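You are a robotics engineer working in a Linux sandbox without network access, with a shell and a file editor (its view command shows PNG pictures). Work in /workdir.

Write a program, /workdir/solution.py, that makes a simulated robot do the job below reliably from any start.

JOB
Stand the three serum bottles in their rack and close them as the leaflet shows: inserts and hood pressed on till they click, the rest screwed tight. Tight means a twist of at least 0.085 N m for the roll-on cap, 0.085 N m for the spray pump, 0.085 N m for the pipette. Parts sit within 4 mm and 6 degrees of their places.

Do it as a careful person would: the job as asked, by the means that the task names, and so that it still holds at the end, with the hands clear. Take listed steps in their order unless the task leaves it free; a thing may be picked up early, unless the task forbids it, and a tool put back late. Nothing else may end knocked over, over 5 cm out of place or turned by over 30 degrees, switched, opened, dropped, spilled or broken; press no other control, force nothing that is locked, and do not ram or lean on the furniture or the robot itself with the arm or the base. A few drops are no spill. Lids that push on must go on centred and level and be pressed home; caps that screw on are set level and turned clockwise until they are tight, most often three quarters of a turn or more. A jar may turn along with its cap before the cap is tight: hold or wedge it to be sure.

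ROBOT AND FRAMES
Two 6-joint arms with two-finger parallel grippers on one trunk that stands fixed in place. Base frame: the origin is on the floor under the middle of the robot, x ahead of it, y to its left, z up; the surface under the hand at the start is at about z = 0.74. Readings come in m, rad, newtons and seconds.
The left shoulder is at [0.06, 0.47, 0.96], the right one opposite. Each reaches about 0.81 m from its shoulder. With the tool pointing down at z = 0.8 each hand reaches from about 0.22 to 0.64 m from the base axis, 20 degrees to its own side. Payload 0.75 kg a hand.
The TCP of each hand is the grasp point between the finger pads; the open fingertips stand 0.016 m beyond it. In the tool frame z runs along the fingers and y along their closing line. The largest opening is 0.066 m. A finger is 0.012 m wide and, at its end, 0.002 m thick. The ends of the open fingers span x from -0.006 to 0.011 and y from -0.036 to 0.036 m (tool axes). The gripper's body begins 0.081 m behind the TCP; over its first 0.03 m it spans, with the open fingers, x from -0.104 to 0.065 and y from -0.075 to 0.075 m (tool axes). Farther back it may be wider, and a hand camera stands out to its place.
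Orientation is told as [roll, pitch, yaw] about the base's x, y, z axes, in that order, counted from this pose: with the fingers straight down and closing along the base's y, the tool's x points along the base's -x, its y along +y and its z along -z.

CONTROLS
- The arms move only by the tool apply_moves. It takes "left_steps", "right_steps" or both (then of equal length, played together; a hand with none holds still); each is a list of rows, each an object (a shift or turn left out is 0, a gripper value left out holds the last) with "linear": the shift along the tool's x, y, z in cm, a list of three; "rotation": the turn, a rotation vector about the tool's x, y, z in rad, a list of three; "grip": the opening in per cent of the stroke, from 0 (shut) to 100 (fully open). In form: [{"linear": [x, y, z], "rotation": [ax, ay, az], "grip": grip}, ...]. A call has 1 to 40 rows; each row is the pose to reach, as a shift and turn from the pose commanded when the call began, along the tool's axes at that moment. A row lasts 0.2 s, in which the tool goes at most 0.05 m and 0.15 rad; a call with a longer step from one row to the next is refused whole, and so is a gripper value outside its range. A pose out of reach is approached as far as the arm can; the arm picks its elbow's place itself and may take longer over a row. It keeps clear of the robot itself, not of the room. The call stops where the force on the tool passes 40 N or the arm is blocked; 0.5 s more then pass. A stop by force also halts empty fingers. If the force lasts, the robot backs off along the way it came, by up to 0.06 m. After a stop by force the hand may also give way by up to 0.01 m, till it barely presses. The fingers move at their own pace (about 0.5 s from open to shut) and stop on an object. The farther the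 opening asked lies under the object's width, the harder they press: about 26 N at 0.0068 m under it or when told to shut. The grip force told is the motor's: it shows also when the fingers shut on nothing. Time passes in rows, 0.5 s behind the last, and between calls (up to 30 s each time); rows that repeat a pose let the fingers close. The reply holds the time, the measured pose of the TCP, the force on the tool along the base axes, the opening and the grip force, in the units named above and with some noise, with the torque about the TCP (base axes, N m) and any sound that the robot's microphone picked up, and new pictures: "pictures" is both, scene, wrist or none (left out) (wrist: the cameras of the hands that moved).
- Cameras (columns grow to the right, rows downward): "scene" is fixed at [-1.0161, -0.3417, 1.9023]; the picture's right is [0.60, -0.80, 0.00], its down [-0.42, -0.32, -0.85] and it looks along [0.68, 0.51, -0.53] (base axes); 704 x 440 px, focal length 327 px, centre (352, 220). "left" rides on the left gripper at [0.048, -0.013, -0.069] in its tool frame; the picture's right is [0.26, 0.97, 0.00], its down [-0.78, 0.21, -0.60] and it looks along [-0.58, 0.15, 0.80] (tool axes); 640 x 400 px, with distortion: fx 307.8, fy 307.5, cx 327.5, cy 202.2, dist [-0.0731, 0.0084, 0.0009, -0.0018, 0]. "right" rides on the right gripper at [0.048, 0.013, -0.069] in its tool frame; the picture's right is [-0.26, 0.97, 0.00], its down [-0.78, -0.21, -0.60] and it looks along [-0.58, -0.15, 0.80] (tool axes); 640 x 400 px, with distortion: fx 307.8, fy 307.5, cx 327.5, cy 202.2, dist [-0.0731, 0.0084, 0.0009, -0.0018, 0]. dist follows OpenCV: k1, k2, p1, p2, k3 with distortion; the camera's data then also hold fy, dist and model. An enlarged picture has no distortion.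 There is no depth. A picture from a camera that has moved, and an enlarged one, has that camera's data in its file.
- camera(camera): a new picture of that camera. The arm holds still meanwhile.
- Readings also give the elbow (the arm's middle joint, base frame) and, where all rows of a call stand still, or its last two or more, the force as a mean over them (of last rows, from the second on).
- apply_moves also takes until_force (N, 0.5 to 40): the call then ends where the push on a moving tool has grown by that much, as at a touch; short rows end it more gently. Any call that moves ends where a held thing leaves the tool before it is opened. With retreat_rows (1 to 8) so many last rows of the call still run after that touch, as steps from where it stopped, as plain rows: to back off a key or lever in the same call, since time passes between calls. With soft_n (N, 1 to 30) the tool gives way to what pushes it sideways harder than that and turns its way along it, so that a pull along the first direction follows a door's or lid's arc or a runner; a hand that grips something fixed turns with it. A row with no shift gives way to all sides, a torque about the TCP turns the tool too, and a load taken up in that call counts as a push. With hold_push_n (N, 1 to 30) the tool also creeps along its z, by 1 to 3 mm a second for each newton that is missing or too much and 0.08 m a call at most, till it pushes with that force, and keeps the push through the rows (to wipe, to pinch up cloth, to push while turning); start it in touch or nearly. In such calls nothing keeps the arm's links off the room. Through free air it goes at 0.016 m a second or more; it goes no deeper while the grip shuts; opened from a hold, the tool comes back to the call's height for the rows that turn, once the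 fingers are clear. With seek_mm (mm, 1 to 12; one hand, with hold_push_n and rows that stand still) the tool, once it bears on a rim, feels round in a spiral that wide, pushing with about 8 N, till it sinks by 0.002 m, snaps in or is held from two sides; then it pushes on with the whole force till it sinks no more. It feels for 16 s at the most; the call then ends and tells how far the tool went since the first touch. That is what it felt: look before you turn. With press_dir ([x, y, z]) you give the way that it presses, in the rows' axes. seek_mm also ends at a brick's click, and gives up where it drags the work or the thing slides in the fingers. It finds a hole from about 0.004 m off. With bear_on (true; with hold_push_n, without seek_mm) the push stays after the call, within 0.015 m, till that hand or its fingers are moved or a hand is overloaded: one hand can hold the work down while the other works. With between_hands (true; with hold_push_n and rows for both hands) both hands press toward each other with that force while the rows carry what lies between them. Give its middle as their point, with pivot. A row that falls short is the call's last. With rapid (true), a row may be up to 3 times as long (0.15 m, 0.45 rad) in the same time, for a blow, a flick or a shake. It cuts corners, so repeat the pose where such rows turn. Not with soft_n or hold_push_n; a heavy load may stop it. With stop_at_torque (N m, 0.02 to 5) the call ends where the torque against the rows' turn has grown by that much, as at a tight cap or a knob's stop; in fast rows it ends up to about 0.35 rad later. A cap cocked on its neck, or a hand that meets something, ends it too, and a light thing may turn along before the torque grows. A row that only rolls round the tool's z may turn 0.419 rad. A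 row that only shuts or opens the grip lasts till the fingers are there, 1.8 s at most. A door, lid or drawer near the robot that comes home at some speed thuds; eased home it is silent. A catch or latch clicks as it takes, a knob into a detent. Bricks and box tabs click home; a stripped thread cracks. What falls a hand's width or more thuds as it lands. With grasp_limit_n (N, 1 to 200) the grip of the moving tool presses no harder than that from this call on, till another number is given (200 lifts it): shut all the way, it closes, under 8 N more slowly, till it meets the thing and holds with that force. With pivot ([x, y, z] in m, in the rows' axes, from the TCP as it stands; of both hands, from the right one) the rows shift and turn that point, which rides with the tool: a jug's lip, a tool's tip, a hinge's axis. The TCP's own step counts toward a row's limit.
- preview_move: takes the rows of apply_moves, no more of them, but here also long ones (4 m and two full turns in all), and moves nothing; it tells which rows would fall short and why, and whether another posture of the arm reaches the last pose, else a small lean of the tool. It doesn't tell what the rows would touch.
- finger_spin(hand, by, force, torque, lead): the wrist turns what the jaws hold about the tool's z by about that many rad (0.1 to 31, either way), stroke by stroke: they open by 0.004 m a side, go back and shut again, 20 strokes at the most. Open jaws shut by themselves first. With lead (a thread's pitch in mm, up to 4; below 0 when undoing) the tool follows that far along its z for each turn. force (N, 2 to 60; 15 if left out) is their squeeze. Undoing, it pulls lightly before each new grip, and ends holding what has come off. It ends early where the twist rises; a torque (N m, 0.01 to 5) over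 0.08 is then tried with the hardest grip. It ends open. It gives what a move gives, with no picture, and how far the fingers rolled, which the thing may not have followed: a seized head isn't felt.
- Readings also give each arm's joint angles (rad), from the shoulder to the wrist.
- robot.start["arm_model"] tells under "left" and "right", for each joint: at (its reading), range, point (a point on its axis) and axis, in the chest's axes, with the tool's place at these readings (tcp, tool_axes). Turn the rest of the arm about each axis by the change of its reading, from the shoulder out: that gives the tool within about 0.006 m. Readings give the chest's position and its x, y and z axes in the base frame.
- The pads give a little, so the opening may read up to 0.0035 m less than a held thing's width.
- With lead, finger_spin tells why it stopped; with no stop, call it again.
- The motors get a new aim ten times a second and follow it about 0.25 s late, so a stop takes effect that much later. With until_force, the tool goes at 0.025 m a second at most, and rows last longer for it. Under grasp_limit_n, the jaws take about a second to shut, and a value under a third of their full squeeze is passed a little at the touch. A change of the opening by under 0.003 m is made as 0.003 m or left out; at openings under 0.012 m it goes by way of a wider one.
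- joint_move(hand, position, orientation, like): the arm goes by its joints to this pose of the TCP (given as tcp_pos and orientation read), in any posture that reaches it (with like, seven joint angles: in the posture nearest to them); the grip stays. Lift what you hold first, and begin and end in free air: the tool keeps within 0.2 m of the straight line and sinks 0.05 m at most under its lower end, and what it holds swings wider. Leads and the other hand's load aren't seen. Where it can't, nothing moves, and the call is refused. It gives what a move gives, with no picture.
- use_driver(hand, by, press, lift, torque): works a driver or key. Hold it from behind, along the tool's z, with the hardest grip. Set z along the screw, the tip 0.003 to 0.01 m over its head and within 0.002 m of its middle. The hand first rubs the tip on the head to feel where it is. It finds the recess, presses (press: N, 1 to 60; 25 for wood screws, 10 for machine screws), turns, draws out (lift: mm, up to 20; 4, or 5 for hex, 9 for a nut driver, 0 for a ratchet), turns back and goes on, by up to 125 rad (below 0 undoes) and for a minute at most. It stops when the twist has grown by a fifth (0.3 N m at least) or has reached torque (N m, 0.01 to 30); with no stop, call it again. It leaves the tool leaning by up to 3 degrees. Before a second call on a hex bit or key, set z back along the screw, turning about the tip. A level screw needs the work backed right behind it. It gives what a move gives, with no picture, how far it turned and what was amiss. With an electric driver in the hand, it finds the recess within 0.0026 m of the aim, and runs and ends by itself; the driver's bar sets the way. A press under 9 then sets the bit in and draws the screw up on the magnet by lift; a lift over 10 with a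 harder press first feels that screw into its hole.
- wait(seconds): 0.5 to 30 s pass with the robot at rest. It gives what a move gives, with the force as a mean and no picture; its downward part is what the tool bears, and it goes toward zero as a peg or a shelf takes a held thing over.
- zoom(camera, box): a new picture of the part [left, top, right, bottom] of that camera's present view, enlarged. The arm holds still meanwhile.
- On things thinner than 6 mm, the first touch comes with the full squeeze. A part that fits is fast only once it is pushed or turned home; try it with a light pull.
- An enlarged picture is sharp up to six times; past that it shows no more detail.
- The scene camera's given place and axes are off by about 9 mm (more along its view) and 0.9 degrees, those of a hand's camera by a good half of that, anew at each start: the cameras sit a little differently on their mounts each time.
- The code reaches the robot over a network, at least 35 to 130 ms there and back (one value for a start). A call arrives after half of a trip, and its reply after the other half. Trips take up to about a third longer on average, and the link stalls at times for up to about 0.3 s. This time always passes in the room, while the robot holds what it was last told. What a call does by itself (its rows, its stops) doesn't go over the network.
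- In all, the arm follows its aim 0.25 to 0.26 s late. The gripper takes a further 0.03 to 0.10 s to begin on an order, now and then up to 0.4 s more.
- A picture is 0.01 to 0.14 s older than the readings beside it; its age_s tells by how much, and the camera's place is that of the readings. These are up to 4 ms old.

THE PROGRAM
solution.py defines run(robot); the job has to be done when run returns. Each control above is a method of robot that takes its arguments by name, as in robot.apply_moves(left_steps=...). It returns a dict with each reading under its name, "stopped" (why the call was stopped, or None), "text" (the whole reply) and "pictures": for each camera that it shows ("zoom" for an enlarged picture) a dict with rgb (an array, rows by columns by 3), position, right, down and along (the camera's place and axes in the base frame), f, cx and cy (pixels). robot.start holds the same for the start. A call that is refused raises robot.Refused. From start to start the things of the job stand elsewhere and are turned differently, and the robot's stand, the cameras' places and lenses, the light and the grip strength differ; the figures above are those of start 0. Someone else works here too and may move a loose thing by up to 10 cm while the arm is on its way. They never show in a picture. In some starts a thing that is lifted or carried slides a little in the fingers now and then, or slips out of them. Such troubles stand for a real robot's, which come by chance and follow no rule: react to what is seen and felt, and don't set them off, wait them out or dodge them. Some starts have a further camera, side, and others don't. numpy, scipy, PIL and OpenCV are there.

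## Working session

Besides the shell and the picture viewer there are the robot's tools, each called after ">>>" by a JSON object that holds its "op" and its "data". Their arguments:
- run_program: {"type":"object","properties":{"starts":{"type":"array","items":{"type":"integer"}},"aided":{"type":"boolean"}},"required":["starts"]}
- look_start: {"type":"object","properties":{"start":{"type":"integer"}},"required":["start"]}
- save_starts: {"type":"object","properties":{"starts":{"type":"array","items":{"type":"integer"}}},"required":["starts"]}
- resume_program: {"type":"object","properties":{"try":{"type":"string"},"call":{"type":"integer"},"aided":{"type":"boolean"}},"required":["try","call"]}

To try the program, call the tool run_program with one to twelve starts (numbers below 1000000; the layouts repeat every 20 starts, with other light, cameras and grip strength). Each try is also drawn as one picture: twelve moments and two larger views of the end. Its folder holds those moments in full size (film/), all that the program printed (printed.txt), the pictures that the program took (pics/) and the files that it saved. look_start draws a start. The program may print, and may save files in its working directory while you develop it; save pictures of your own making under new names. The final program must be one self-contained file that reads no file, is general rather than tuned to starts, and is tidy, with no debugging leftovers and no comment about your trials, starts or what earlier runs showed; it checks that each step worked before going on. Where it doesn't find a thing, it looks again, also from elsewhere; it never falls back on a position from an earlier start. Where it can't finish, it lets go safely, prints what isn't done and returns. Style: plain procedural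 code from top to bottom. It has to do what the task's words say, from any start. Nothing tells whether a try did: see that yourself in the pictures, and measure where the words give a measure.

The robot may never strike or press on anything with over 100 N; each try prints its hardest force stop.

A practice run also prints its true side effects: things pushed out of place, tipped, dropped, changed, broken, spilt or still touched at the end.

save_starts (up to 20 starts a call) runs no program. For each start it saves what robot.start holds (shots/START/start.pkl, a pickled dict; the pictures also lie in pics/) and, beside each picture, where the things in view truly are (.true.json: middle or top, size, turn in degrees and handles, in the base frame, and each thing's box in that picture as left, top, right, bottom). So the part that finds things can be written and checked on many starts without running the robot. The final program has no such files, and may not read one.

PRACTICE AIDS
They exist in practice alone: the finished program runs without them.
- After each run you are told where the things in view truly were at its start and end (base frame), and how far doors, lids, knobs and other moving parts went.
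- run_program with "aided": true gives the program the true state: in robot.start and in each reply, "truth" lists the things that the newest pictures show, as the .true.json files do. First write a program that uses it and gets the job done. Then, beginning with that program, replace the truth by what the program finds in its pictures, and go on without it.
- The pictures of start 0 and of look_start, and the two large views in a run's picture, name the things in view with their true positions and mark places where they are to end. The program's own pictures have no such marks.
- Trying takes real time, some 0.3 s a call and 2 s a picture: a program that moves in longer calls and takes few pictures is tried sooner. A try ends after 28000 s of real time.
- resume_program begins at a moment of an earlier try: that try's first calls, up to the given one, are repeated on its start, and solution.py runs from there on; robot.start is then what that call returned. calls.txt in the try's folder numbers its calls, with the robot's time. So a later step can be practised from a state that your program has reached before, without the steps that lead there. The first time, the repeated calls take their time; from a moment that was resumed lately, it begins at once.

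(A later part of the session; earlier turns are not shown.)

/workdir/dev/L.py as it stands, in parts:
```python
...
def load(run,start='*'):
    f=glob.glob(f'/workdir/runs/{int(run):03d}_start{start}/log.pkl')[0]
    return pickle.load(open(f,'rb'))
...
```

View /tmp/a.png

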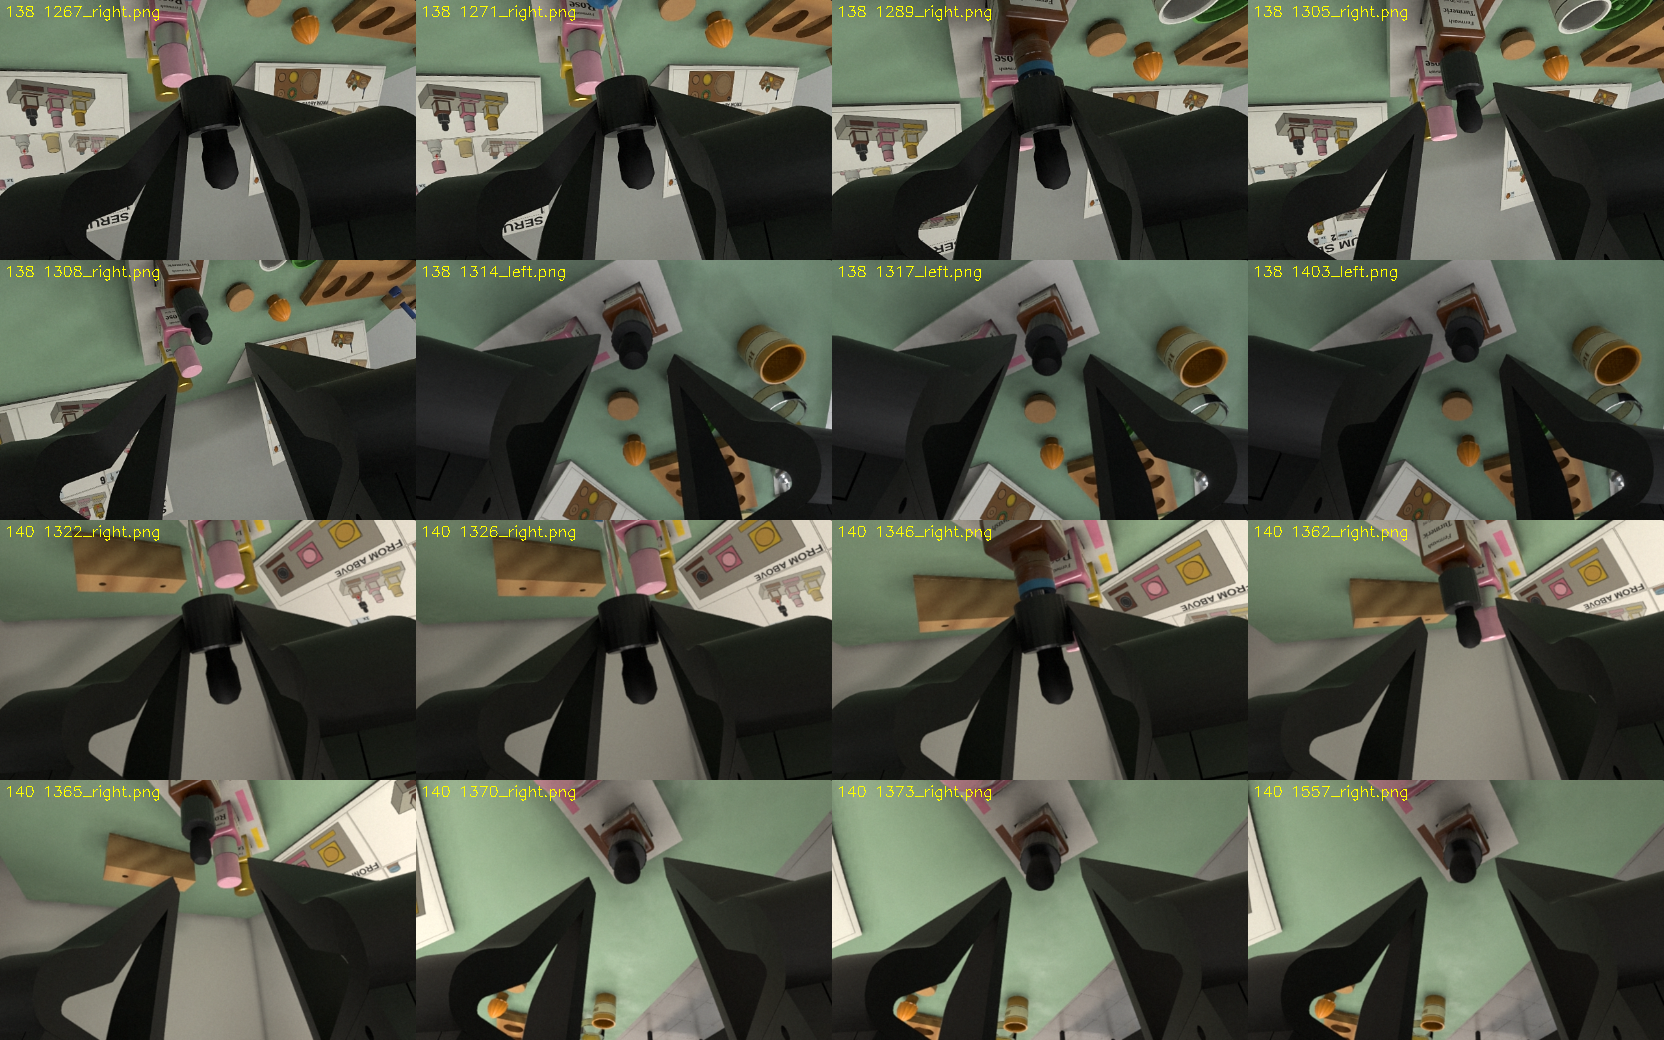

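```bash
cd /workdir; sed -n 1,420p src/g_steps.py
```

```text
# ------------------------------------------------------- where things belong

ORDER = ('rose', 'lemon', 'turmeric', 'roller', 'wiper', 'cap', 'pump', 'hood', 'pipette')
BOTTLE_OF = {'roller': 'lemon', 'cap': 'lemon', 'pump': 'rose', 'hood': 'rose', 'wiper': 'turmeric',
             'pipette': 'turmeric', **{name: name for name in BOTTLES}}
# Each part's height on its bottle when it is home, and how much higher it lies while it is loose (mm).
HOMES = {'roller': (64, 1.5), 'wiper': (63, 1.5), 'cap': (58, 6), 'pump': (12, 6), 'hood': (75.9, 1.5),
         'pipette': (12, 6), **{name: (0, 0) for name in BOTTLES}}
# How far above its home each thing is where it may catch on a rim, and last where it is safely in (mm).
ENTRIES = {'roller': (8, 5.5), 'wiper': (9, 6.5), 'cap': (29, 22, 9.5), 'pump': (60, 14.5, 9.5),
           'hood': (21.6, 6.8, 4.3), 'pipette': (64, 17.3, 9.5), **{name: (19, 14) for name in BOTTLES}}
HOVER = 0.014
SEARCH = [rot_z(a) @ [-r * MM, 0, 0] for r, count in ((0.3, 2), (1.1, 6), (0.3, 2), (2.1, 6))
          for a in np.radians([0, 60, -60, 180, 120, -120][:count])]


def home(name):
    """The pose in which a thing is to end."""
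    if name in BOTTLES:
        return THINGS['rack'] @ frame(place=(POCKET_X[name], 0, POCKET_FLOOR))
    return frame(THINGS['rack'][:3, :3], carry(THINGS[BOTTLE_OF[name]], UP * HOMES[name][0] * MM))


def stack(name):
    """The things that stand in the same pocket as this one is to, from the bottle up."""
    return [other for other in WORLD['placed'] if BOTTLE_OF[other] == BOTTLE_OF[name]]


def is_due(name):
    """Whether the pocket or the bottle is there that is to take a thing."""
    return BOTTLE_OF.get(name) in WORLD['placed'] + [name]


def over_home(name, place):
    """Whether this place lies over the pocket or the bottle that is ready to take a thing."""
    return is_due(name) and np.linalg.norm(place[:2] - home(name)[:2, 3]) < 0.02


def move_things(names, pose):
    """Gives the first of these things a new pose, and lets the others go along."""
    change = pose @ np.linalg.inv(THINGS[names[0]])
    for name in names:
        THINGS[name] = change @ THINGS[name]


def move_rack(pose):
    """Gives the rack a new pose, with each bottle in the middle of its pocket."""
    THINGS['rack'] = pose
    for name in BOTTLES:
        if name in WORLD['placed']:
            move_things(stack(name), home(name))


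def stack_edges(names, eye):
    """The edges of things that sit on one another, in the frame of the first."""
    shapes = [(SHAPES[name], inverse(THINGS[name]) @ THINGS[names[0]]) for name in names]
    edges = []
    for shape, back in shapes:
        points, runs = shape_edges(shape, carry(back, eye))
        points, runs = carry(inverse(back), points), runs @ back[:3, :3]
        for other, into in shapes:
            if into is not back:
                shows = ~hidden_by(other, carry(into, eye), carry(into, points))
                points, runs = points[shows], runs[shows]
        edges.append((points, runs))
    return np.vstack([points for points, _ in edges]), np.vstack([runs for _, runs in edges])


def levelled(pose):
    return frame(rot_z(heading(pose[:3, 0])), np.r_[pose[:2, 3], WORLD['table']])


def rack_shift(pose):
    """How far this pose puts the pockets from where they are known to be."""
    pockets = np.outer(list(POCKET_X.values()), [1, 0, 0])
    return np.linalg.norm((carry(pose, pockets) - carry(WORLD['rack'], pockets))[:, :2], axis=1).max()


def fit_rack(pictures, pose, spread, bold=()):
    """Refines a pose of the rack, with all that stands in it; gives it and the share of edges met."""
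    move_rack(pose)
    return fit_pose([(picture, camera_of(picture)) for picture in pictures], rack_edges, pose,
                    [spread, spread, 0.0008, 0, 0, 5 * spread], UP * RACK_HEIGHT, bold=bold,
                    screens=others('rack') + held_in(pictures))


def refit_rack(picture):
    """Measures the rack as this picture shows it; tells whether it did show, and near its known place."""
    pose, share = fit_rack([picture], WORLD['rack'], 0.0015)
    pushed, better = fit_rack([picture], WORLD['rack'], 0.01, (14, 7, 3))
    note('rack', share, gap(pose, WORLD['rack'])[[0, 1, 2, 5]] * 1000, better, rack_shift(pushed) * 1000)
    if better > max(share + 0.08, 0.55) and rack_shift(pushed) < 3 * MM:
        pose, share = pushed, better
    if share > 0.5:
        move_rack(pose)
    return share > max(0.5, better - 0.2)


def refit_stack(picture, names):
    """Measures the rack, and then a bottle in it with these parts; tells whether either showed."""
    seen = refit_rack(picture)
    if names:
        top = max(carry(THINGS[name], UP * SHAPES[name]['height'])[2] for name in names) - THINGS[names[0]][2, 3]
        centre = UP * (top - 0.012)
        near = enlarge(picture, carry(THINGS[names[0]], centre), 0.028)
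        pose, share = fit_pose([(near, camera_of(near))], lambda eye: stack_edges(names, eye), THINGS[names[0]],
                               [0.0015, 0.0015, 0.0007, 0, 0, 0.02], centre, bold=(3,), close=(1.4, 1, 0.7, 0.5),
                               slack=0, screens=others(*names) + held_in([near]))
        note('stack', share, (pose[:3, 3] - home(names[0])[:3, 3]) * 1000)
        if share > 0.55 and np.linalg.norm(pose[:3, 3] - home(names[0])[:3, 3]) < 0.004:
            move_things(stack(names[0]), pose)
            seen = True
    return seen


def locate_rack(hand):
    """Measures the rack anew from several sides, wherever it may have been pushed; tells whether it had been."""
    take_turn(hand)
    for distances in ((0.22, 0.3), (0.33, 0.45)):
        pictures = pictures_of(hand, WORLD['rack'][:3, 3], distances, 4)
        spotted = [levelled(pose) for pose, share in map(spot_rack, pictures) if share > 0.4]
        pose, share = max((fit_rack(pictures, start, 0.005, bold) for start in [WORLD['rack']] + spotted
                           for bold in ((), (6, 3))), key=lambda found: found[1])
        note('anchor', hand, share, gap(pose, WORLD['rack'])[[0, 1, 2, 5]] * 1000, len(spotted), truth('rack'))
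        moved = rack_shift(pose) > 1.5 * MM
        if share > 0.5:
            WORLD['rack'] = levelled(pose)
        move_rack(WORLD['rack'])
        if share > 0.5:
            return moved
    raise Trouble('the rack was not found')


# ----------------------------------------------------------------- planning

def ranked(options):
    return sorted((option for option in options if option[0] < np.inf), key=lambda option: option[0])


def stance_at_home(hand, name, hold, maps):
    return best_stance(hand, name, home(name), hold, maps, ENTRIES[name][0] * MM + HOVER)


def failures(name, hand, hold):
    """How often a thing would not go into its place when it was held like this."""
    return sum(tried[:2] == (name, hand) and angle(tried[2][:3, 2], hold[:3, 2]) < 0.2 for tried in WORLD['failed'])


def finishes_for(name, pose):
    """The hands and grasps that suit a thing resting like this and can put it home, with their strain."""
    maps = maps_without(name, *stack(name))
    return ranked((mark + 0.5 * failures(name, hand, hold) + stance_at_home(hand, name, hold, maps)[0], hand, hold)
                  for hand in HANDS for mark, hold in grasps(name, pose, 65 if is_lying(pose) else 45))


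def carriers_for(name, steepest=180):
    """The hands and grasps that can lift a thing where it is, with their strain."""
    maps = maps_without(name)
    return ranked((mark + best_stance(hand, name, THINGS[name], hold, maps, 0.03)[0], hand, hold)
                  for hand in HANDS for mark, hold in grasps(name, THINGS[name], steepest))


def best_plan(name, pose, finishes, maps):
    """The least strain with which a thing can go from this pose to its home, the hand and the grasp."""
    best = (np.inf, None, None)
    for cost, hand, hold in finishes:
        if cost < best[0]:
            cost += best_stance(hand, name, pose, hold, maps, 0.03)[0]
            best = min(best, (cost, hand, hold), key=lambda plan: plan[0])
    return best


def room_on_table(heights):
    """How far each cell of a height map lies from the nearest thing, or from the table's edge."""
    return cv2.distanceTransform(((heights == 0) & (WORLD['top'] > 0)).astype(np.uint8), cv2.DIST_L2, 3) * MAP_STEP


def best_relay(name, carriers, upright):
    """The best free place and turn in which to put a thing down, so that it can be taken anew from there.

    carriers lists the (strain, hand, grasp) with which it can be brought. Gives the whole strain, the
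    hand, the grasp and the pose.
    """
    chance, maps = WORLD['chance'], maps_without(name)
    room = room_on_table(maps[0][0])
    places = MAP_CELLS[(room > 0.025) & (np.abs(MAP_CELLS[..., 1] + 0.1) < 0.45)]
    turn = np.eye(3) if upright else LYING
    finishes = finishes_for(name, frame(turn))[:6] if is_due(name) else []
    best = (np.inf, None, None, None)
    for place in chance.permutation(places)[:400]:
        pose = resting(name, rot_z(chance.uniform(0, 2 * np.pi)) @ turn, *place)
        spare = room[cells_of(carry(pose, SOLIDS[name][::7]))].min()
        if spare < 0.015:
            continue
        from_rack = -depth_in(SHAPES['rack'], carry(inverse(THINGS['rack']), np.r_[place, WORLD['table'] + 0.01]))
        crowding = 20 * max(0.045 - spare, 0) + 20 * max(0.07 - from_rack, 0)
        cost = min(best_plan(name, pose, finishes, maps)[0], 8) + crowding
        for effort, hand, hold in carriers:
            if cost + effort / 2 < best[0]:
                whole = cost + (effort + best_stance(hand, name, pose, hold, maps, 0.03)[0]) / 2
                best = min(best, (whole, hand, hold, pose), key=lambda option: option[0])
    return best


def shove_costs(name, shifts):
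    """How badly a thing would lie after each of these growing shifts: in a tight spot, or far from the arms."""
    heights, points = obstacles((name,), 0)[0], carry(THINGS[name], SOLIDS[name][::5])
    cells = cells_of(points + shifts[..., None, :])
    rubs = np.mean(room_on_table(cv2.erode(heights, disc(0.003)))[cells] == 0, axis=-1)
    places = middle_of(name) + shifts
    far = np.min([np.linalg.norm((places - arm['shoulder'])[..., :2], axis=-1) for arm in ARM.values()], axis=0)
    costs = 20 * np.maximum(0.035 - room_on_table(heights)[cells].min(axis=-1), 0) + 8 * np.maximum(far - 0.52, 0)
    return np.where(np.maximum.accumulate(rubs, axis=-1) > rubs[..., :1] + 0.01, np.inf, costs)


def plan_shove(name):
    """A hand, the pose in which its shut fingers stand just behind a thing, and the shift that gets the thing clear."""
    fingers, around, with_it = finger_points(0), obstacles((name,)), obstacles()
    ways = np.array([rot_z(a)[:, 0] for a in np.radians(np.arange(0, 360, 10))])
    lengths, options = np.arange(0, 0.15, 0.01), []
    for way, costs in zip(ways, shove_costs(name, ways[:, None] * lengths[:, None])):
        costs = np.where(lengths > 0.025, costs + 2 * lengths + WORLD['chance'].uniform(0, 0.15), np.inf)
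        for hand, lean, spin in product(HANDS, (0, 0.3, 0.55, 0.75, 0.9), np.radians([0, 45, -45, 90, -90])):
            turn = rot_z(heading(middle_of(name) - ARM[hand]['shoulder'])) @ rot_y(-lean) @ rot_z(spin) @ TOOL_DOWN
            tool = frame(turn, np.r_[middle_of(name)[:2], WORLD['table'] + 0.007] - turn @ FINGERTIP)
            starts = [shifted(tool, -way * back) for back in np.arange(0.012, 0.085, 0.004)]
            start = starts[np.argmax(headroom(starts, with_it, fingers) > 0)]
            down = [shifted(start, UP * height) for height in (0, 0.02, 0.04)]
            if all(reach(hand, pose, 0.03) is not None for pose in down) and headroom(down, with_it, fingers).min() > 0:
                along = [shifted(start, way * (length + 0.006)) for length in lengths]
                free = (headroom(along, around, fingers) > 0) & [reach(hand, pose, 0.03) is not None for pose in along]
                whole = np.where(np.minimum.accumulate(free), costs, np.inf) + 0.15 * strain(hand, reach(hand, start))
                options.append((whole.min(), hand, start, way * lengths[whole.argmin()]))
    if not ranked(options):
        raise Trouble('the %s can neither be taken nor pushed clear' % name)
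    return ranked(options)[0][1:]


# ------------------------------------------------------- fetching and placing

def way_down(hand, wish):
    """A resting pose for the held thing and the tool's pose there: as wished if the grip allows, else at a free place.

    Where the thing has slid in the fingers, the nearest of the usual grasps stands in for the true one.
    """
    arm = ARM[hand]
    name, held, maps = arm['held'], inverse(arm['grip']), maps_without()
    choices = [(wish, wish[:3, :3], 0.3)] if wish is not None else []
    for place, turn, slack in choices + [(None, np.eye(3), 0.15)] * bool(arm['upright']) + [(None, LYING, np.pi)]:
        usual = [hold for _, hold in grasps(name, frame(turn))]
        usual.sort(key=lambda hold: angle(hold[:3, 2], held[:3, 2]))
        for hold in [held, backed_off(held, 0.005)] + usual[:4]:
            if angle(hold[:3, 2], held[:3, 2]) < slack:
                free = best_relay(name, [(0, hand, hold)], turn[2, 2] > 0.7)[3] if place is None else place
                pose = None if free is None else best_stance(hand, name, free, hold, maps, 0.03)[1]
                if pose is not None:
                    return pose, pose @ hold
    raise Trouble('the %s cannot be put down as it is held' % name)


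def lay_down(hand, wish=None):
    """Lowers the held thing till it or the fingers touch the table, and lets go of it."""
    arm = ARM[hand]
    name, (pose, tool) = arm['held'], way_down(hand, wish)
    aim = tool @ arm['grip']

    def tool_at(height):
        goal = aim @ inverse(arm['grip'])
        return shifted(goal, UP * (WORLD['table'] + height - carry(goal, hand_points(hand))[:, 2].min()))

    travel(hand, reach(hand, tool_at(0.03)))
    try:
        measure_held(hand, look(hand))
    except Trouble:
        if not arm['held']:
            raise
    slide(hand, tool_at(0.008))
    lower(hand, tool_at(-0.003), 1)
    THINGS[name] = resting(name, pose[:3, :3], *middle_of(name, true_tool(hand) @ arm['grip'])[:2])
    let_go(hand)


def relay(name, upright, limit=np.inf):
    """Puts a thing down where it is easier to take, if the strain stays under the limit; tells whether it did."""
    whole, hand, hold, place = best_relay(name, carriers_for(name, 65 if upright else 180)[:8], upright)
    note('relay', name, whole, hand, place)
    if whole < limit:
        pick(hand, name, hold)
        lay_down(hand, place)
    return whole < limit


def clear_beside(name):
    """Takes away a loose thing that keeps the fingers from this one; tells whether it did."""
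    for other in neighbours(name):
        pose = THINGS.pop(other)
        helps = carriers_for(name)
        THINGS[other] = pose
        if helps and relay(other, pose[2, 2] > 0.7):
            return True
    return False


def shove(name):
    """Slides a thing with the shut fingers to where it is easier to take."""
    hand, start, shift = plan_shove(name)
    note('shove', name, hand, start, shift * 1000, np.degrees(angle(start[:3, 2], -UP)), truth(name))
    take_turn(hand)
    set_fingers(hand, 0)
    travel(hand, reach(hand, shifted(start, UP * 0.04)))
    slide(hand, start)
    THINGS[name] = shifted(THINGS[name], shift)
    slide(hand, shifted(start, shift + unit(shift) * 0.006), step=0.004)
    slide(hand, shifted(start, shift))
    slide(hand, shifted(start, shift + UP * 0.04))
    set_fingers(hand, STROKE)


def fetch(name):
    """Takes a thing so that it can go to its home, putting it down on the way if need be; gives the hand.

    A fallen bottle is first stood up. One whose sides no hand can face is moved by its round neck.
    What cannot be taken at all is freed of its neighbours or pushed into the open.
    """
    for relays in range(6):
        if 'neck' in THINGS:
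            forget('neck')
        if 'neck' in WORLD['last_seen']:
            WORLD['last_seen'][name] = WORLD['last_seen'].pop('neck')
        if locate(name):
            for other in neighbours(name):   # it may have knocked against them
                locate(other)
        pose = THINGS[name]
        if name in BOTTLES and is_lying(pose) and relay(name, True):
            continue
        cost, hand, hold = best_plan(name, pose, finishes_for(name, pose), maps_without(name))
        note('direct', name, cost, hand, hold is not None and np.degrees(np.arctan2(-hold[0, 2], -hold[2, 2])))
        awkward = cost > (2.6 if is_lying(pose) else 1.7) + 1.3 * relays
        if awkward and relay(name, pose[2, 2] > 0.7, cost - 0.4):
            continue
        if hand is not None:
            pick(hand, name, hold)
            return hand
        if name in BOTTLES and not is_lying(pose):
            THINGS['neck'] = THINGS.pop(name)
            if relay('neck', True):
                continue
            THINGS[name] = THINGS.pop('neck')
        if not clear_beside(name):
            shove(name)
    raise Trouble('the %s cannot be taken in a way that suits' % name)


def make_way():
    """Moves aside the parts that could no longer be taken once the bottles stand in the rack."""
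    for count, name in enumerate(ORDER):
        if name in THINGS and count:
            now = dict(THINGS)
            for earlier in ORDER[:count]:
                THINGS[earlier] = home(earlier)
            later = carriers_for(name)
            THINGS.clear()
            THINGS.update(now)
            if not later and carriers_for(name):
                locate(name)
                relay(name, THINGS[name][2, 2] > 0.7)


def set_on(hand):
    """Lets the held thing into its place, feeling about where it catches on a rim, and lets go of it."""
    arm = ARM[hand]
    name = arm['held']
    *entries, inside = np.array(ENTRIES[name]) * MM

    def tool_at(height, offset=0):
        return shifted(home(name) @ spin, UP * height + offset) @ inverse(arm['grip'])

    def measure():
        picture = look(hand)
        measure_held(hand, picture)
        change = arm['hold'] @ arm['grip']
        centre = UP * HOLDS[name][0] * MM
        if np.linalg.norm(carry(change, centre) - centre) > 8 * MM or angle(change[:3, 2], UP) > 0.33:
            raise Trouble('the %s has slid too far in the fingers' % name)
        return refit_stack(picture, stack(name))

    for confirmed in (False, True):
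        _, pose = stance_at_home(hand, name, inverse(arm['grip']), maps_without(*stack(name)))
        if pose is None:
            raise Trouble('the %s cannot be put in its place as it is held' % name)
        spin = inverse(home(name)) @ pose
        travel(hand, reach(hand, tool_at(entries[0] + HOVER)))
        if measure() or confirmed:
            break
        locate_rack(hand)
    LINK['heard'] = ''
    for entry, end in zip(entries, [height + 0.005 for height in entries[1:]] + [0]):
        for offset in SEARCH:
            slide(hand, tool_at(entry + 0.005, offset))
            measure()
            settle(hand, tool_at(entry + 0.002, offset), carry(arm['grip'], UP * (entries[0] - entry)))
            left = end + lower(hand, tool_at(end, offset), 2)
            note('left', name, entry * 1000, offset[:2] * 1000, left * 1000, truth(name), truth(BOTTLE_OF[name]))
            if inside / 2 < left < inside and not end and name in BOTTLES:
                measure_held(hand, look(hand))
                left = (true_tool(hand) @ arm['grip'])[2, 3] - home(name)[2, 3]
            if left < max(end + 0.002, inside):
                break
        else:
            WORLD['failed'].append((name, hand, arm['hold']))
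            slide(hand, tool_at(entries[0] + HOVER))
            raise Trouble('the %s does not go into its place' % name)
    THINGS[name] = shifted(home(name), UP * left)
    WORLD['placed'].append(name)
    let_go(hand)


def check_seat(hand, name):
```

```bash
cd /workdir; cat src/f_handle.py; cat dev/S.py; cat dev/drop.py dev/dropcfg.py
```

```text
# ------------------------------------------------------------ fine movement

def slide(hand, goal, step=0.008, **options):
    """Moves the tool in a straight line to a true pose."""
    path = line_path(hand, ARM[hand]['q'], goal, step)
    if path is None:
        raise Trouble('the %s arm cannot reach there in a straight line' % hand)
    stopped = follow(hand, path, **options)['stopped']
    if stopped:
        raise Trouble('the %s arm was stopped: %s' % (hand, stopped))


def settle(hand, goal, point=(0, 0, 0), within=0.6 * MM, tries=10):
    """Edges the tool to a true pose, until this point of it is as near as asked."""
    for attempt in range(tries):
        tool = true_tool(hand)
        miss = np.linalg.norm((carry(goal, point) - carry(tool, point)) * [1, 1, 0.4])
        if max(miss, 0.04 * np.linalg.norm(gap(goal, tool)[3:])) < within * (1 + attempt / tries):
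            return
        slide(hand, goal)


def lower(hand, goal, most):
    """Lets the tool straight down to a true pose, or till it bears with this force; gives the height left."""
    push = 0
    while True:
        left = true_tool(hand)[2, 3] - goal[2, 3]
        if left < 0.7 * MM or push > most:
            return left
        slide(hand, shifted(goal, UP * max(left - 0.004, -MM)), push=push)
        push = push + 1.5 if true_tool(hand)[2, 3] - goal[2, 3] > left - 0.7 * MM else max(push - 1.5, 0)


def relax(hand):
    """Stops pushing."""
    follow(hand, [ARM[hand]['q']], push=0)


# ------------------------------------------------------------ taking hold

# How each thing is held (mm): the height of the grasp on its axis, how far the fingertips reach past
# that point, and the thing's width there.
HOLDS = {'lemon': (49, 14, 32), 'rose': (49, 14, 32), 'turmeric': (49, 14, 32), 'roller': (13.5, 6, 17.3),
         'wiper': (11, 3.2, 17.7), 'cap': (21, 11, 25), 'pump': (56, 8, 25.1), 'hood': (17, 11, 23.2),
         'pipette': (57.5, 8, 24.9), 'neck': (65, 5, 18.6)}
FINGERTIP = (0.003, 0, 0.016)
FINGER_ROOM = 0.006
PAD_DEPTH = 0.007
APPROACH = 0.045


def grasp(name, tilt, roll=None, lower=0):
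    """The tool's pose in a thing's frame, tilted from its axis with the camera's side toward its top.

    With roll the grasp is shallow enough to take the thing lying, with the hand rolled so far about it.
    lower moves the grasp toward the thing's foot.
    """
    height, past, width = np.array(HOLDS[name]) * MM
    past = min(past, PAD_DEPTH / max(abs(np.sin(tilt)), 0.1))
    if roll is not None:
        spare = width / 2 - 1.6 * MM - (width / 2 + FINGER_ROOM + FINGER[-1, 3]) * np.sin(roll)
        past = min(past, (spare / np.cos(roll) - 5.4 * MM * abs(np.cos(tilt))) / abs(np.sin(tilt)))
    turn = rot_y(tilt) @ TOOL_DOWN
    return frame(turn, UP * (height - lower) - turn @ [3 * MM, 0, 0.016 - past]) if past > 2.2 * MM else None


def grasps(name, pose, steepest=180):
    """The grasps that suit a thing which rests in this pose, each with a mark against an unusual one."""
    if is_lying(pose):
        tilts = (45, 50, 55, 60, 65, 72, 80, 90, 100, 107, 114, 121, 128, 135)
        kinds = [(0, 0), (0, 0.018), (0, 0.036)] if name in BOTTLES else [(0, 0), (0.15, 0), (0.3, 0)]
    elif pose[2, 2] > 0:
        tilts, kinds = (0, 9, 17, 24, 31, 38, 45, 52, 58, 65), [(None, 0)]
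    else:
        tilts, kinds = (122, 129, 136, 143), [(0, 0.009)]
    end_on = range(9, 39) if name in BOTTLES else ()   # at these tilts the shoulder hides the foot from the camera
    found = [(2 * (roll or 0) + 30 * lower + 0.25 * (abs(tilt) == steepest) + 0.3 * (tilt in end_on),
              grasp(name, np.radians(tilt), roll, lower))
             for roll, lower in kinds for tilt in sorted({s * t for t in tilts for s in (1, -1) if t <= steepest})]
    return [(mark, hold) for mark, hold in found if hold is not None]


def opening_for(name):
    return HOLDS[name][2] * MM + 2 * FINGER_ROOM


def backed_off(pose, distance):
    return shifted(pose, -pose[:3, 2] * distance)


def strain(hand, q):
    """How awkward a posture is."""
    tool = true_tool(hand, q)
    return (angle(tool[:3, 2], -UP) + 0.3 * abs(q[3]) + 0.15 * abs(q[5])
            + 2 * max(0.9 - q[2], 0) + 2 * max(0.55 - q[4], 0) + 25 * overhang(tool))


def best_stance(hand, name, pose, hold, maps, lift):
    """The best way to hold a thing at this pose, so that the hand can leave backward and upward.

    Gives its strain and the thing's pose, spun about its axis to suit; or infinity and None.
    """
    spins = np.arange(0, 2 * np.pi, np.pi / 2 if name in BOTTLES else np.pi / 12)
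    level = 0
    if is_lying(pose):
        roll = heading(-pose[2])
        pose = pose @ frame(rot_z(np.round(roll / (np.pi / 2)) * np.pi / 2 if name in BOTTLES else roll))
        level = max(resting(name, pose[:3, :3], 0, 0)[2, 3] - pose[2, 3], 0)
        spins = np.add.outer((0, np.pi), (0,) if name in BOTTLES else (0, 0.15, -0.15, 0.3, -0.3)).ravel()
    fingers, found = finger_points(opening_for(name)), []
    sight = np.linspace(ARM[hand]['mount'][:3, 3], [(0.022, y, -0.012) for y in (-0.008, 0.008)], 10).reshape(-1, 3)
    for spin in spins:
        spun = pose @ frame(rot_z(spin))
        q = reach(hand, spun @ hold, 0.06) if (spun @ hold)[2, 2] < -0.35 else None
        if q is not None:
            found.append((strain(hand, q) + abs((spun @ hold)[2, 1]), spun))
    best = (np.inf, None)
    for cost, spun in sorted(found, key=lambda option: option[0]):
        tool = shifted(spun @ hold, UP * level)
        ways = [tool, backed_off(tool, 0.02), backed_off(tool, APPROACH), shifted(tool, UP * lift)]
        if cost < best[0] and all(reach(hand, way, 0.03) is not None for way in ways[2:]):
            rooms = [headroom(ways, heights, fingers).min() for heights in maps]
            cost += 0.4 * (rooms[1] < 0) + 2 * (headroom([tool], maps[0], sight, sight)[0] < -0.006)
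            if rooms[0] > 0 and cost < best[0]:
                best = (cost, spun)
    return best


def maps_without(*names):
    """The obstacles but for these things, with the least margin and with a generous one."""
    return obstacles(names, 0.003), obstacles(names, 0.009)


def held_in(pictures):
    """The shape and the pose of what the hand held as it took each of these pictures."""
    return [(SHAPES[arm['held']], true_tool(picture['hand'], picture['q']) @ arm['grip'])
            for picture in pictures for arm in [ARM[picture['hand']]] if arm['held']]


def squared(name, grip):
    """The grip as flat pads leave it: the thing midway between them, and parallel to them."""
    centre, axis = UP * HOLDS[name][0] * MM, unit(grip[:3, 2] * [1, 0, 1])
    turn = np.c_[np.cross([0, 1, 0], axis), [0, 1, 0], axis]
    return frame(turn, carry(grip, centre) * [1, 0, 1] - turn @ centre)


def measure_held(hand, picture):
    """Measures how the held thing sits in the fingers, where it may have slid or tipped."""
    arm, back = ARM[hand], inverse(true_tool(hand))
    name = arm['held']
    shape, centre = SHAPES[name], UP * HOLDS[name][0] * MM
    radius = (shape['height'] - shape['glass']) / 2 + 0.01
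    near = enlarge(picture, middle_of(name, true_tool(hand) @ arm['grip']), radius)
    screens = [(other, back @ place) for other, place in others()]
    down = -back[:3, 2] * [1, 0, 1]
    slides = [down * along * MM for along in (7, 14, 21, -7)] + [np.cross(down, [0, s * MM, 0]) for s in (7, -7)]
    trials = [(near, (), 0, 0, 0.92)] + [(near, (4, 2), 0, tip, 0.92) for tip in (0, 0.2, -0.2)] + [
        (picture, (7, 4, 2), slid, tip, 0.77) for tip in (0, 0.25, -0.25, 0.5, -0.5) for slid in [0] + slides]
    best = (None, 0.42)
    for view, bold, slid, tip, enough in trials:
        if best[1] > enough:
            break
        grip = shifted(squared(name, arm['grip']), slid) @ frame(rot_y(tip), centre - rot_y(tip) @ centre)
        for seen, rounds in ((view, bold), (near, ())):
            grip, share = fit_pose([(seen, arm['mount'])], lambda eye: shape_edges(shape, eye), grip,
                                   [0.004, 0.0004, 0.004, 0.008, 0.12, 0.008], centre,
                                   bold=rounds, close=(1.4, 0.8, 0.5, 0.35), slack=0, screens=screens)
        change = gap(grip @ frame(place=centre), arm['grip'] @ frame(place=centre))
        merit = share - 4 * np.linalg.norm(change[:3]) - 0.35 * np.linalg.norm(change[3:])
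        if merit > best[1] + 0.02:
            best = (grip, merit)
    note('held', name, arm['width'] * 1000, best[1], best[0] is not None and gap(best[0] @ frame(place=centre), arm['grip'] @ frame(place=centre))[[0, 1, 2, 4]] * 1000)
    if best[0] is None:
        raise Trouble('the %s cannot be made out in the fingers' % name)
    arm['grip'] = best[0]


def lift_for(name, pose):
    """How far a thing in this pose has to rise to be free."""
    if not over_home(name, middle_of(name, pose)):
        return 0.03
    return max(home(name)[2, 3] + ENTRIES[name][0] * MM + HOVER - pose[2, 3], 0.01)


def pick(hand, name, hold):
    """Takes a resting thing with this grasp, and lifts it."""
    arm, shape = ARM[hand], SHAPES[name]
    take_turn(hand)
    _, pose = best_stance(hand, name, THINGS[name], hold, maps_without(name), 0.03)
    if pose is None:
        raise Trouble('the %s cannot be reached' % name)
    set_fingers(hand, opening_for(name))
    travel(hand, reach(hand, backed_off(pose @ hold, APPROACH)))
    for distance in (0.024, 0.004):
        picture = look(hand)
        pose, share = fit_pose([(picture, camera_of(picture))], lambda eye: shape_edges(shape, eye), pose,
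                               resting_spread(name, pose) / 2, shape['middle'], bold=(3,), screens=others(name))
        note('approach', name, share, pose)
        if share < 0.45:
            raise Trouble('the %s is no longer where it was' % name)
        slide(hand, backed_off(pose @ hold, distance))
    settle(hand, pose @ hold, within=0.9 * MM)
    set_fingers(hand, 0, grasp_limit_n=200)
    narrower = 9 * MM if pose[2, 2] < -0.7 else 4 * MM   # a thing on its head is taken by its foot
    if not -narrower < arm['width'] - HOLDS[name][2] * MM < 2 * MM:
        set_fingers(hand, opening_for(name))
        raise Trouble('the fingers missed the %s' % name)
    forget(name)
    arm.update(held=name, held_width=arm['width'], grip=squared(name, inverse(true_tool(hand)) @ pose),
               hold=hold, upright=name in BOTTLES or pose[2, 2] > 0.7 and name not in ('pump', 'pipette'))
    slide(hand, shifted(pose @ hold, UP * lift_for(name, pose)))
    measure_held(hand, look(hand))


def let_go(hand):
    """Opens the fingers and draws them back."""
    arm = ARM[hand]
    name, arm['held'] = arm['held'], None
    tool = true_tool(hand)
    relax(hand)
    set_fingers(hand, opening_for(name))
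    slide(hand, backed_off(tool, APPROACH))
import glob,pickle
for _f in sorted(glob.glob('/workdir/src/[a-y]_*.py')): exec(compile(open(_f).read(),_f,'exec'))
exec(open('/workdir/dev/logger.py').read())
from L import load,img,mont
np.set_printoptions(precision=2,suppress=True,linewidth=200)
NAMES={'bottle rack':'rack','lemon serum bottle':'lemon','rose serum bottle':'rose','turmeric serum bottle':'turmeric','roller ball':'roller','roll-on cap':'cap','spray pump':'pump','pump hood':'hood','neck wiper':'wiper','pipette':'pipette'}
def rundir(run,start='*'): return glob.glob(f'/workdir/runs/{int(run):03d}_start{start}')[0]
def offline(L):
    class R: pass
    r=R(); r.start=dict(L[0][3])
    if 'arm_model' not in r.start: r.start.update({k:v for k,v in load(6,6)[0][3].items() if k in('arm_model',)})
    connect(r)
def state_at(L,i):
    st=L[i][4]; ARM.update({h:dict(a) for h,a in st['arm'].items()}); THINGS.clear(); THINGS.update(st['things']); WORLD['table']=st['table']
def pic_of(L,i,h=None):
    j=i
    while 'right_tcp_pos' not in L[j][3]: j-=1
    take_readings(L[j][3]); ps=L[i][3]['pictures']
    h=h or L[i][2].get('camera') or list(ps)[0]
    p=dict(ps.get('zoom') or ps[h]); p['rgb']=img(p)[:,:,::-1]
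    P=develop(h,p); P['i']=i; return P
def bgr(P): return np.ascontiguousarray((P['image'][:,:,::-1]//16).astype(np.uint8))
def dots(o,px,col=(0,0,255),r=5):
    for p in px:
        if abs(p).max()<5000: cv2.circle(o,tuple((p*8).round().astype(int).tolist()),r,col,-1,cv2.LINE_AA,3)
PAL=np.array([(0,120,0),(230,230,230),(0,0,0),(0,230,255),(200,120,255),(20,70,140),(255,80,0),(128,128,0),(80,80,80)],np.uint8)
def showmap(h):
    v=cv2.applyColorMap(np.clip(h/0.15*255,0,255).astype(np.uint8),cv2.COLORMAP_JET); v[h==0]=0
    return np.ascontiguousarray(v[80:420,60:270].transpose(1,0,2)[::-1,::-1])
def crop(P,cam,pose,name,half=None,size=260,draw=True):
    sh=SHAPES[name]; C=inverse(cam)@pose; c=carry(C,[0,0,sh['height']/2]); px=project(P,c)
    half=(half or max(0.022,sh['height']*0.7))*P['lens'][0,0]/c[2]; k=size/2/half
    o=cv2.warpAffine(bgr(P),np.array([[k,0,size/2-k*px[0]],[0,k,size/2-k*px[1]]]),(size,size),flags=cv2.INTER_CUBIC)
    if draw: dots(o,(project(P,carry(C,shape_edges(sh,inverse(C)[:3,3])[0]))-px)*k+size/2,r=6)
    return o
def scat(series,w=300,h=230,title='',line=False):
    o=np.full((h,w,3),255,np.uint8); xs=np.concatenate([np.ravel(s[0]) for s in series]); ys=np.concatenate([np.ravel(s[1]) for s in series])
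    x0,x1,y0,y1=xs.min(),xs.max()+1e-9,ys.min(),ys.max()+1e-9
    f=lambda x,y:(int(8+(x-x0)/(x1-x0)*(w-16)),int(h-16-(y-y0)/(y1-y0)*(h-36)))
    cv2.line(o,f(0,y0),f(0,y1),(200,200,200)); cv2.line(o,f(x0,0),f(x1,0),(200,200,200))
    for s,c in zip(series,[(200,0,0),(0,0,220),(0,150,0),(0,140,220),(160,0,160),(0,0,0)]*9):
        p=[f(x,y) for x,y in zip(s[0],s[1])]
        for a in p: cv2.circle(o,a,2,c,-1)
        if line: cv2.polylines(o,[np.array(p)],False,c)
    cv2.putText(o,'%s x[%.3g,%.3g] y[%.3g,%.3g]'%(title,x0,x1,y0,y1),(3,12),0,0.38,(0,0,0),1); cv2.rectangle(o,(0,0),(w-1,h-1),(0,0,0))
    return o
exec(open('/workdir/dev/xp.py').read())
def restore(run,st,name='st'):
    L=load(run,st); offline(L); load_state(rundir(run,st)+'/'+name+'.pkl'); return L
def all_pics(L,upto=None,frm=1):
    return [pic_of(L,i) for i in range(frm,upto or len(L)) if L[i][0]=='apply_moves' and L[i][3]['pictures']]
def truths(L,upto=None):
    T={}
    for l in L[:upto]:
        for t in l[3].get('truth') or []:
            if t['name'] in NAMES: T[NAMES[t['name']]]=t
    return T
_do_step = do_step
DONE = set()
def do_step(name):
    note('STEP', name); save_state('st_' + name + '_%d' % (len(LOG) - 1))
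    rng = np.random.default_rng(int(abs(WORLD['rack'][0, 3]) * 1e6) + len(DONE))
    if name not in DONE and name in DROPS:
        hand = fetch(name); DONE.add(name); arm = ARM[hand]
        now = true_tool(hand) @ arm['grip']
        for _ in range(300):
            if rng.uniform() < OVER: place = carry(WORLD['rack'], [rng.uniform(-0.1, 0.1), rng.uniform(-0.055, 0.055), 0])
            else: place = middle_of(name, now) + rng.normal(size=3) * 0.05
            pose = frame(rot(rng.normal(size=3) * [0.25, 0.25, 0.5]) @ now[:3, :3], np.r_[place[:2], WORLD['table'] + rng.uniform(0.07, 0.11)])
            tool = pose @ inverse(arm['grip']); q = reach(hand, tool, 0.05)
            if q is not None and place[0] > 0.33 and place[1] < 0.05 and headroom([tool], obstacles(margin=0.004), hand_points(hand))[0] > 0.004: break
        travel(hand, q); arm['held'] = None; WORLD['last_seen'][name] = true_tool(hand)[:2, 3]
        set_fingers(hand, STROKE); set_fingers(hand, STROKE); note('DROPPED', name, truth(name, hand))
        raise Trouble('the %s has slipped (test)' % name)
    _do_step(name)
def run(robot):
    connect(robot); persist(3, take_stock); persist(3, make_way)
    for name in ORDER[:LAST]:
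        if is_due(name) and not persist(4, do_step, name): print('FAILED', name); persist(2, free_hands)
    persist(3, withdraw)
run = logged(run)
DROPS, OVER, LAST = BOTTLES, 0.75, 3
```

```bash
cd /workdir; python3 - <<'E'
import glob,cv2,os,json,numpy as np
d='/workdir/runs/043_start134'
P=sorted([p for p in glob.glob(d+'/pics/*.png') if 'zoom' not in p and 'scene' not in p and 'side' not in p],key=lambda p:int(os.path.basename(p).split('_')[0]))
print(len(P))
for p in P:
    j=json.load(open(p[:-4]+'.json')); n=int(os.path.basename(p).split('_')[0])
    if 1000<n<1350:
        pos=np.array(j['position']); al=np.array(j['along']); hit=pos+al*(0.76-pos[2])/al[2]
        print(os.path.basename(p),np.round(pos,2),np.round(hit[:2],2))
E
awk '{t=$2; if (t-p>6) print $0, t-p; p=t}' runs/043_start134/calls.txt | awk '$1>900 && $1<1300' | head -40
```

```text
263
1175_right.png [ 0.58 -0.21  0.92] [ 0.74 -0.02]
1178_right.png [ 0.55 -0.24  0.98] [ 0.76 -0.02]
1181_right.png [ 0.47 -0.22  1.  ] [ 0.49 -0.09]
1183_right.png [ 0.36 -0.02  0.96] [ 0.5  -0.27]
1185_right.png [ 0.39 -0.05  1.  ] [ 0.47 -0.25]
1188_right.png [ 0.52 -0.31  0.98] [ 0.38 -0.05]
1190_right.png [ 0.47 -0.24  0.98] [ 0.25 -0.1 ]
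1193_right.png [ 0.27 -0.    0.98] [ 0.43 -0.28]
1195_right.png [ 0.42 -0.05  0.99] [ 0.59 -0.27]
1198_right.png [ 0.56 -0.32  0.98] [ 0.52 -0.06]
1200_right.png [ 0.45 -0.39  1.02] [ 0.35 -0.21]
1202_right.png [ 0.25 -0.19  0.97] [ 0.44 -0.29]
1204_right.png [ 0.39 -0.23  0.97] [ 0.63 -0.31]
1207_right.png [ 0.6  -0.44  0.97] [ 0.44 -0.22]
1209_right.png [ 0.65 -0.33  0.98] [ 0.58 -0.09]
1212_right.png [ 0.56 -0.05  0.99] [ 0.66 -0.27]
1214_right.png [0.29 0.08 0.98] [ 0.39 -0.12]
1217_right.png [ 0.41 -0.16  0.96] [0.33 0.07]
1219_right.png [ 0.48 -0.16  0.99] [0.51 0.07]
1222_right.png [0.41 0.06 0.98] [ 0.54 -0.12]
1224_right.png [ 0.7  -0.26  0.95] [ 0.74 -0.36]
1227_right.png [ 0.62 -0.28  0.88] [ 0.95 -0.32]
1230_right.png [ 0.69 -0.44  0.92] [ 0.73 -0.17]
1236_right.png [ 0.67 -0.43  0.91] [ 0.76 -0.14]
1239_right.png [ 0.6  -0.3   0.92] [ 0.97 -0.29]
1242_right.png [ 0.67 -0.2   0.91] [ 0.8  -0.45]
1249_right.png [ 0.66 -0.2   0.94] [ 0.8  -0.47]
1253_right.png [ 0.58 -0.34  0.93] [ 0.81 -0.2 ]
1256_right.png [ 0.7  -0.41  0.94] [ 0.7  -0.22]
1259_right.png [ 0.68 -0.42  0.97] [ 0.69 -0.26]
1262_right.png [ 0.69 -0.24  1.01] [ 0.7  -0.38]
1264_right.png [ 0.68 -0.29  1.01] [ 0.74 -0.38]
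1267_right.png [ 0.7  -0.44  0.96] [ 0.68 -0.27]
1269_right.png [ 0.62 -0.43  1.  ] [ 0.57 -0.27]
1272_right.png [ 0.53 -0.17  0.99] [ 0.7  -0.43]
1274_right.png [ 0.59 -0.28  0.93] [ 0.65 -0.49]
1278_right.png [ 0.66 -0.42  0.91] [ 0.61 -0.36]
1281_right.png [ 0.58 -0.52  0.87] [ 0.64 -0.29]
1285_right.png [ 0.61 -0.47  0.85] [ 0.67 -0.34]
1287_right.png [ 0.62 -0.46  0.83] [ 0.66 -0.36]
1293_right.png [ 0.62 -0.46  0.84] [ 0.67 -0.34]
1296_right.png [ 0.55 -0.17  0.93] [ 0.82 -0.1 ]
1300_right.png [ 0.55 -0.17  0.92] [ 0.81 -0.11]
1315_right.png [ 0.55 -0.17  0.91] [ 0.8  -0.11]
1330_right.png [ 0.54 -0.18  0.94] [ 0.83 -0.11]
1333_right.png [ 0.53 -0.19  0.96] [ 0.82 -0.09]
1337_right.png [ 0.55 -0.17  0.94] [ 0.89 -0.08]
1340_right.png [ 0.55 -0.18  0.92] [ 0.87 -0.09]
927 1791.3 s apply_moves 6.5
1118 2095.8 s apply_moves 7.9
1122 2108.3 s apply_moves 8.7
1127 2124.4 s apply_moves 8.7
1132 2141.3 s apply_moves 8.8
1137 2154.4 s apply_moves 6.1
1141 2167.5 s apply_moves 8.3
1145 2180.9 s apply_moves 8.7
1150 2199.8 s apply_moves 8.7
1155 2214.5 s apply_moves 8.9
1158 2231.2 s apply_moves 13.7
1161 2238.9 s apply_moves 6.7
1164 2247.0 s apply_moves 6.9
1167 2256.3 s apply_moves 8.2
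1179 2284.6 s apply_moves 7.8
1185 2299.4 s apply_moves 8.7
1194 2320.5 s apply_moves 8.7
1199 2339.6 s apply_moves 8.7
1204 2357.1 s apply_moves 8.7
1210 2376.5 s apply_moves 8.7
1217 2396.5 s apply_moves 9.3
1292 2494.8 s apply_moves 7.9
1298 2508.4 s apply_moves 7.1
1299 2514.9 s apply_moves 6.5
```

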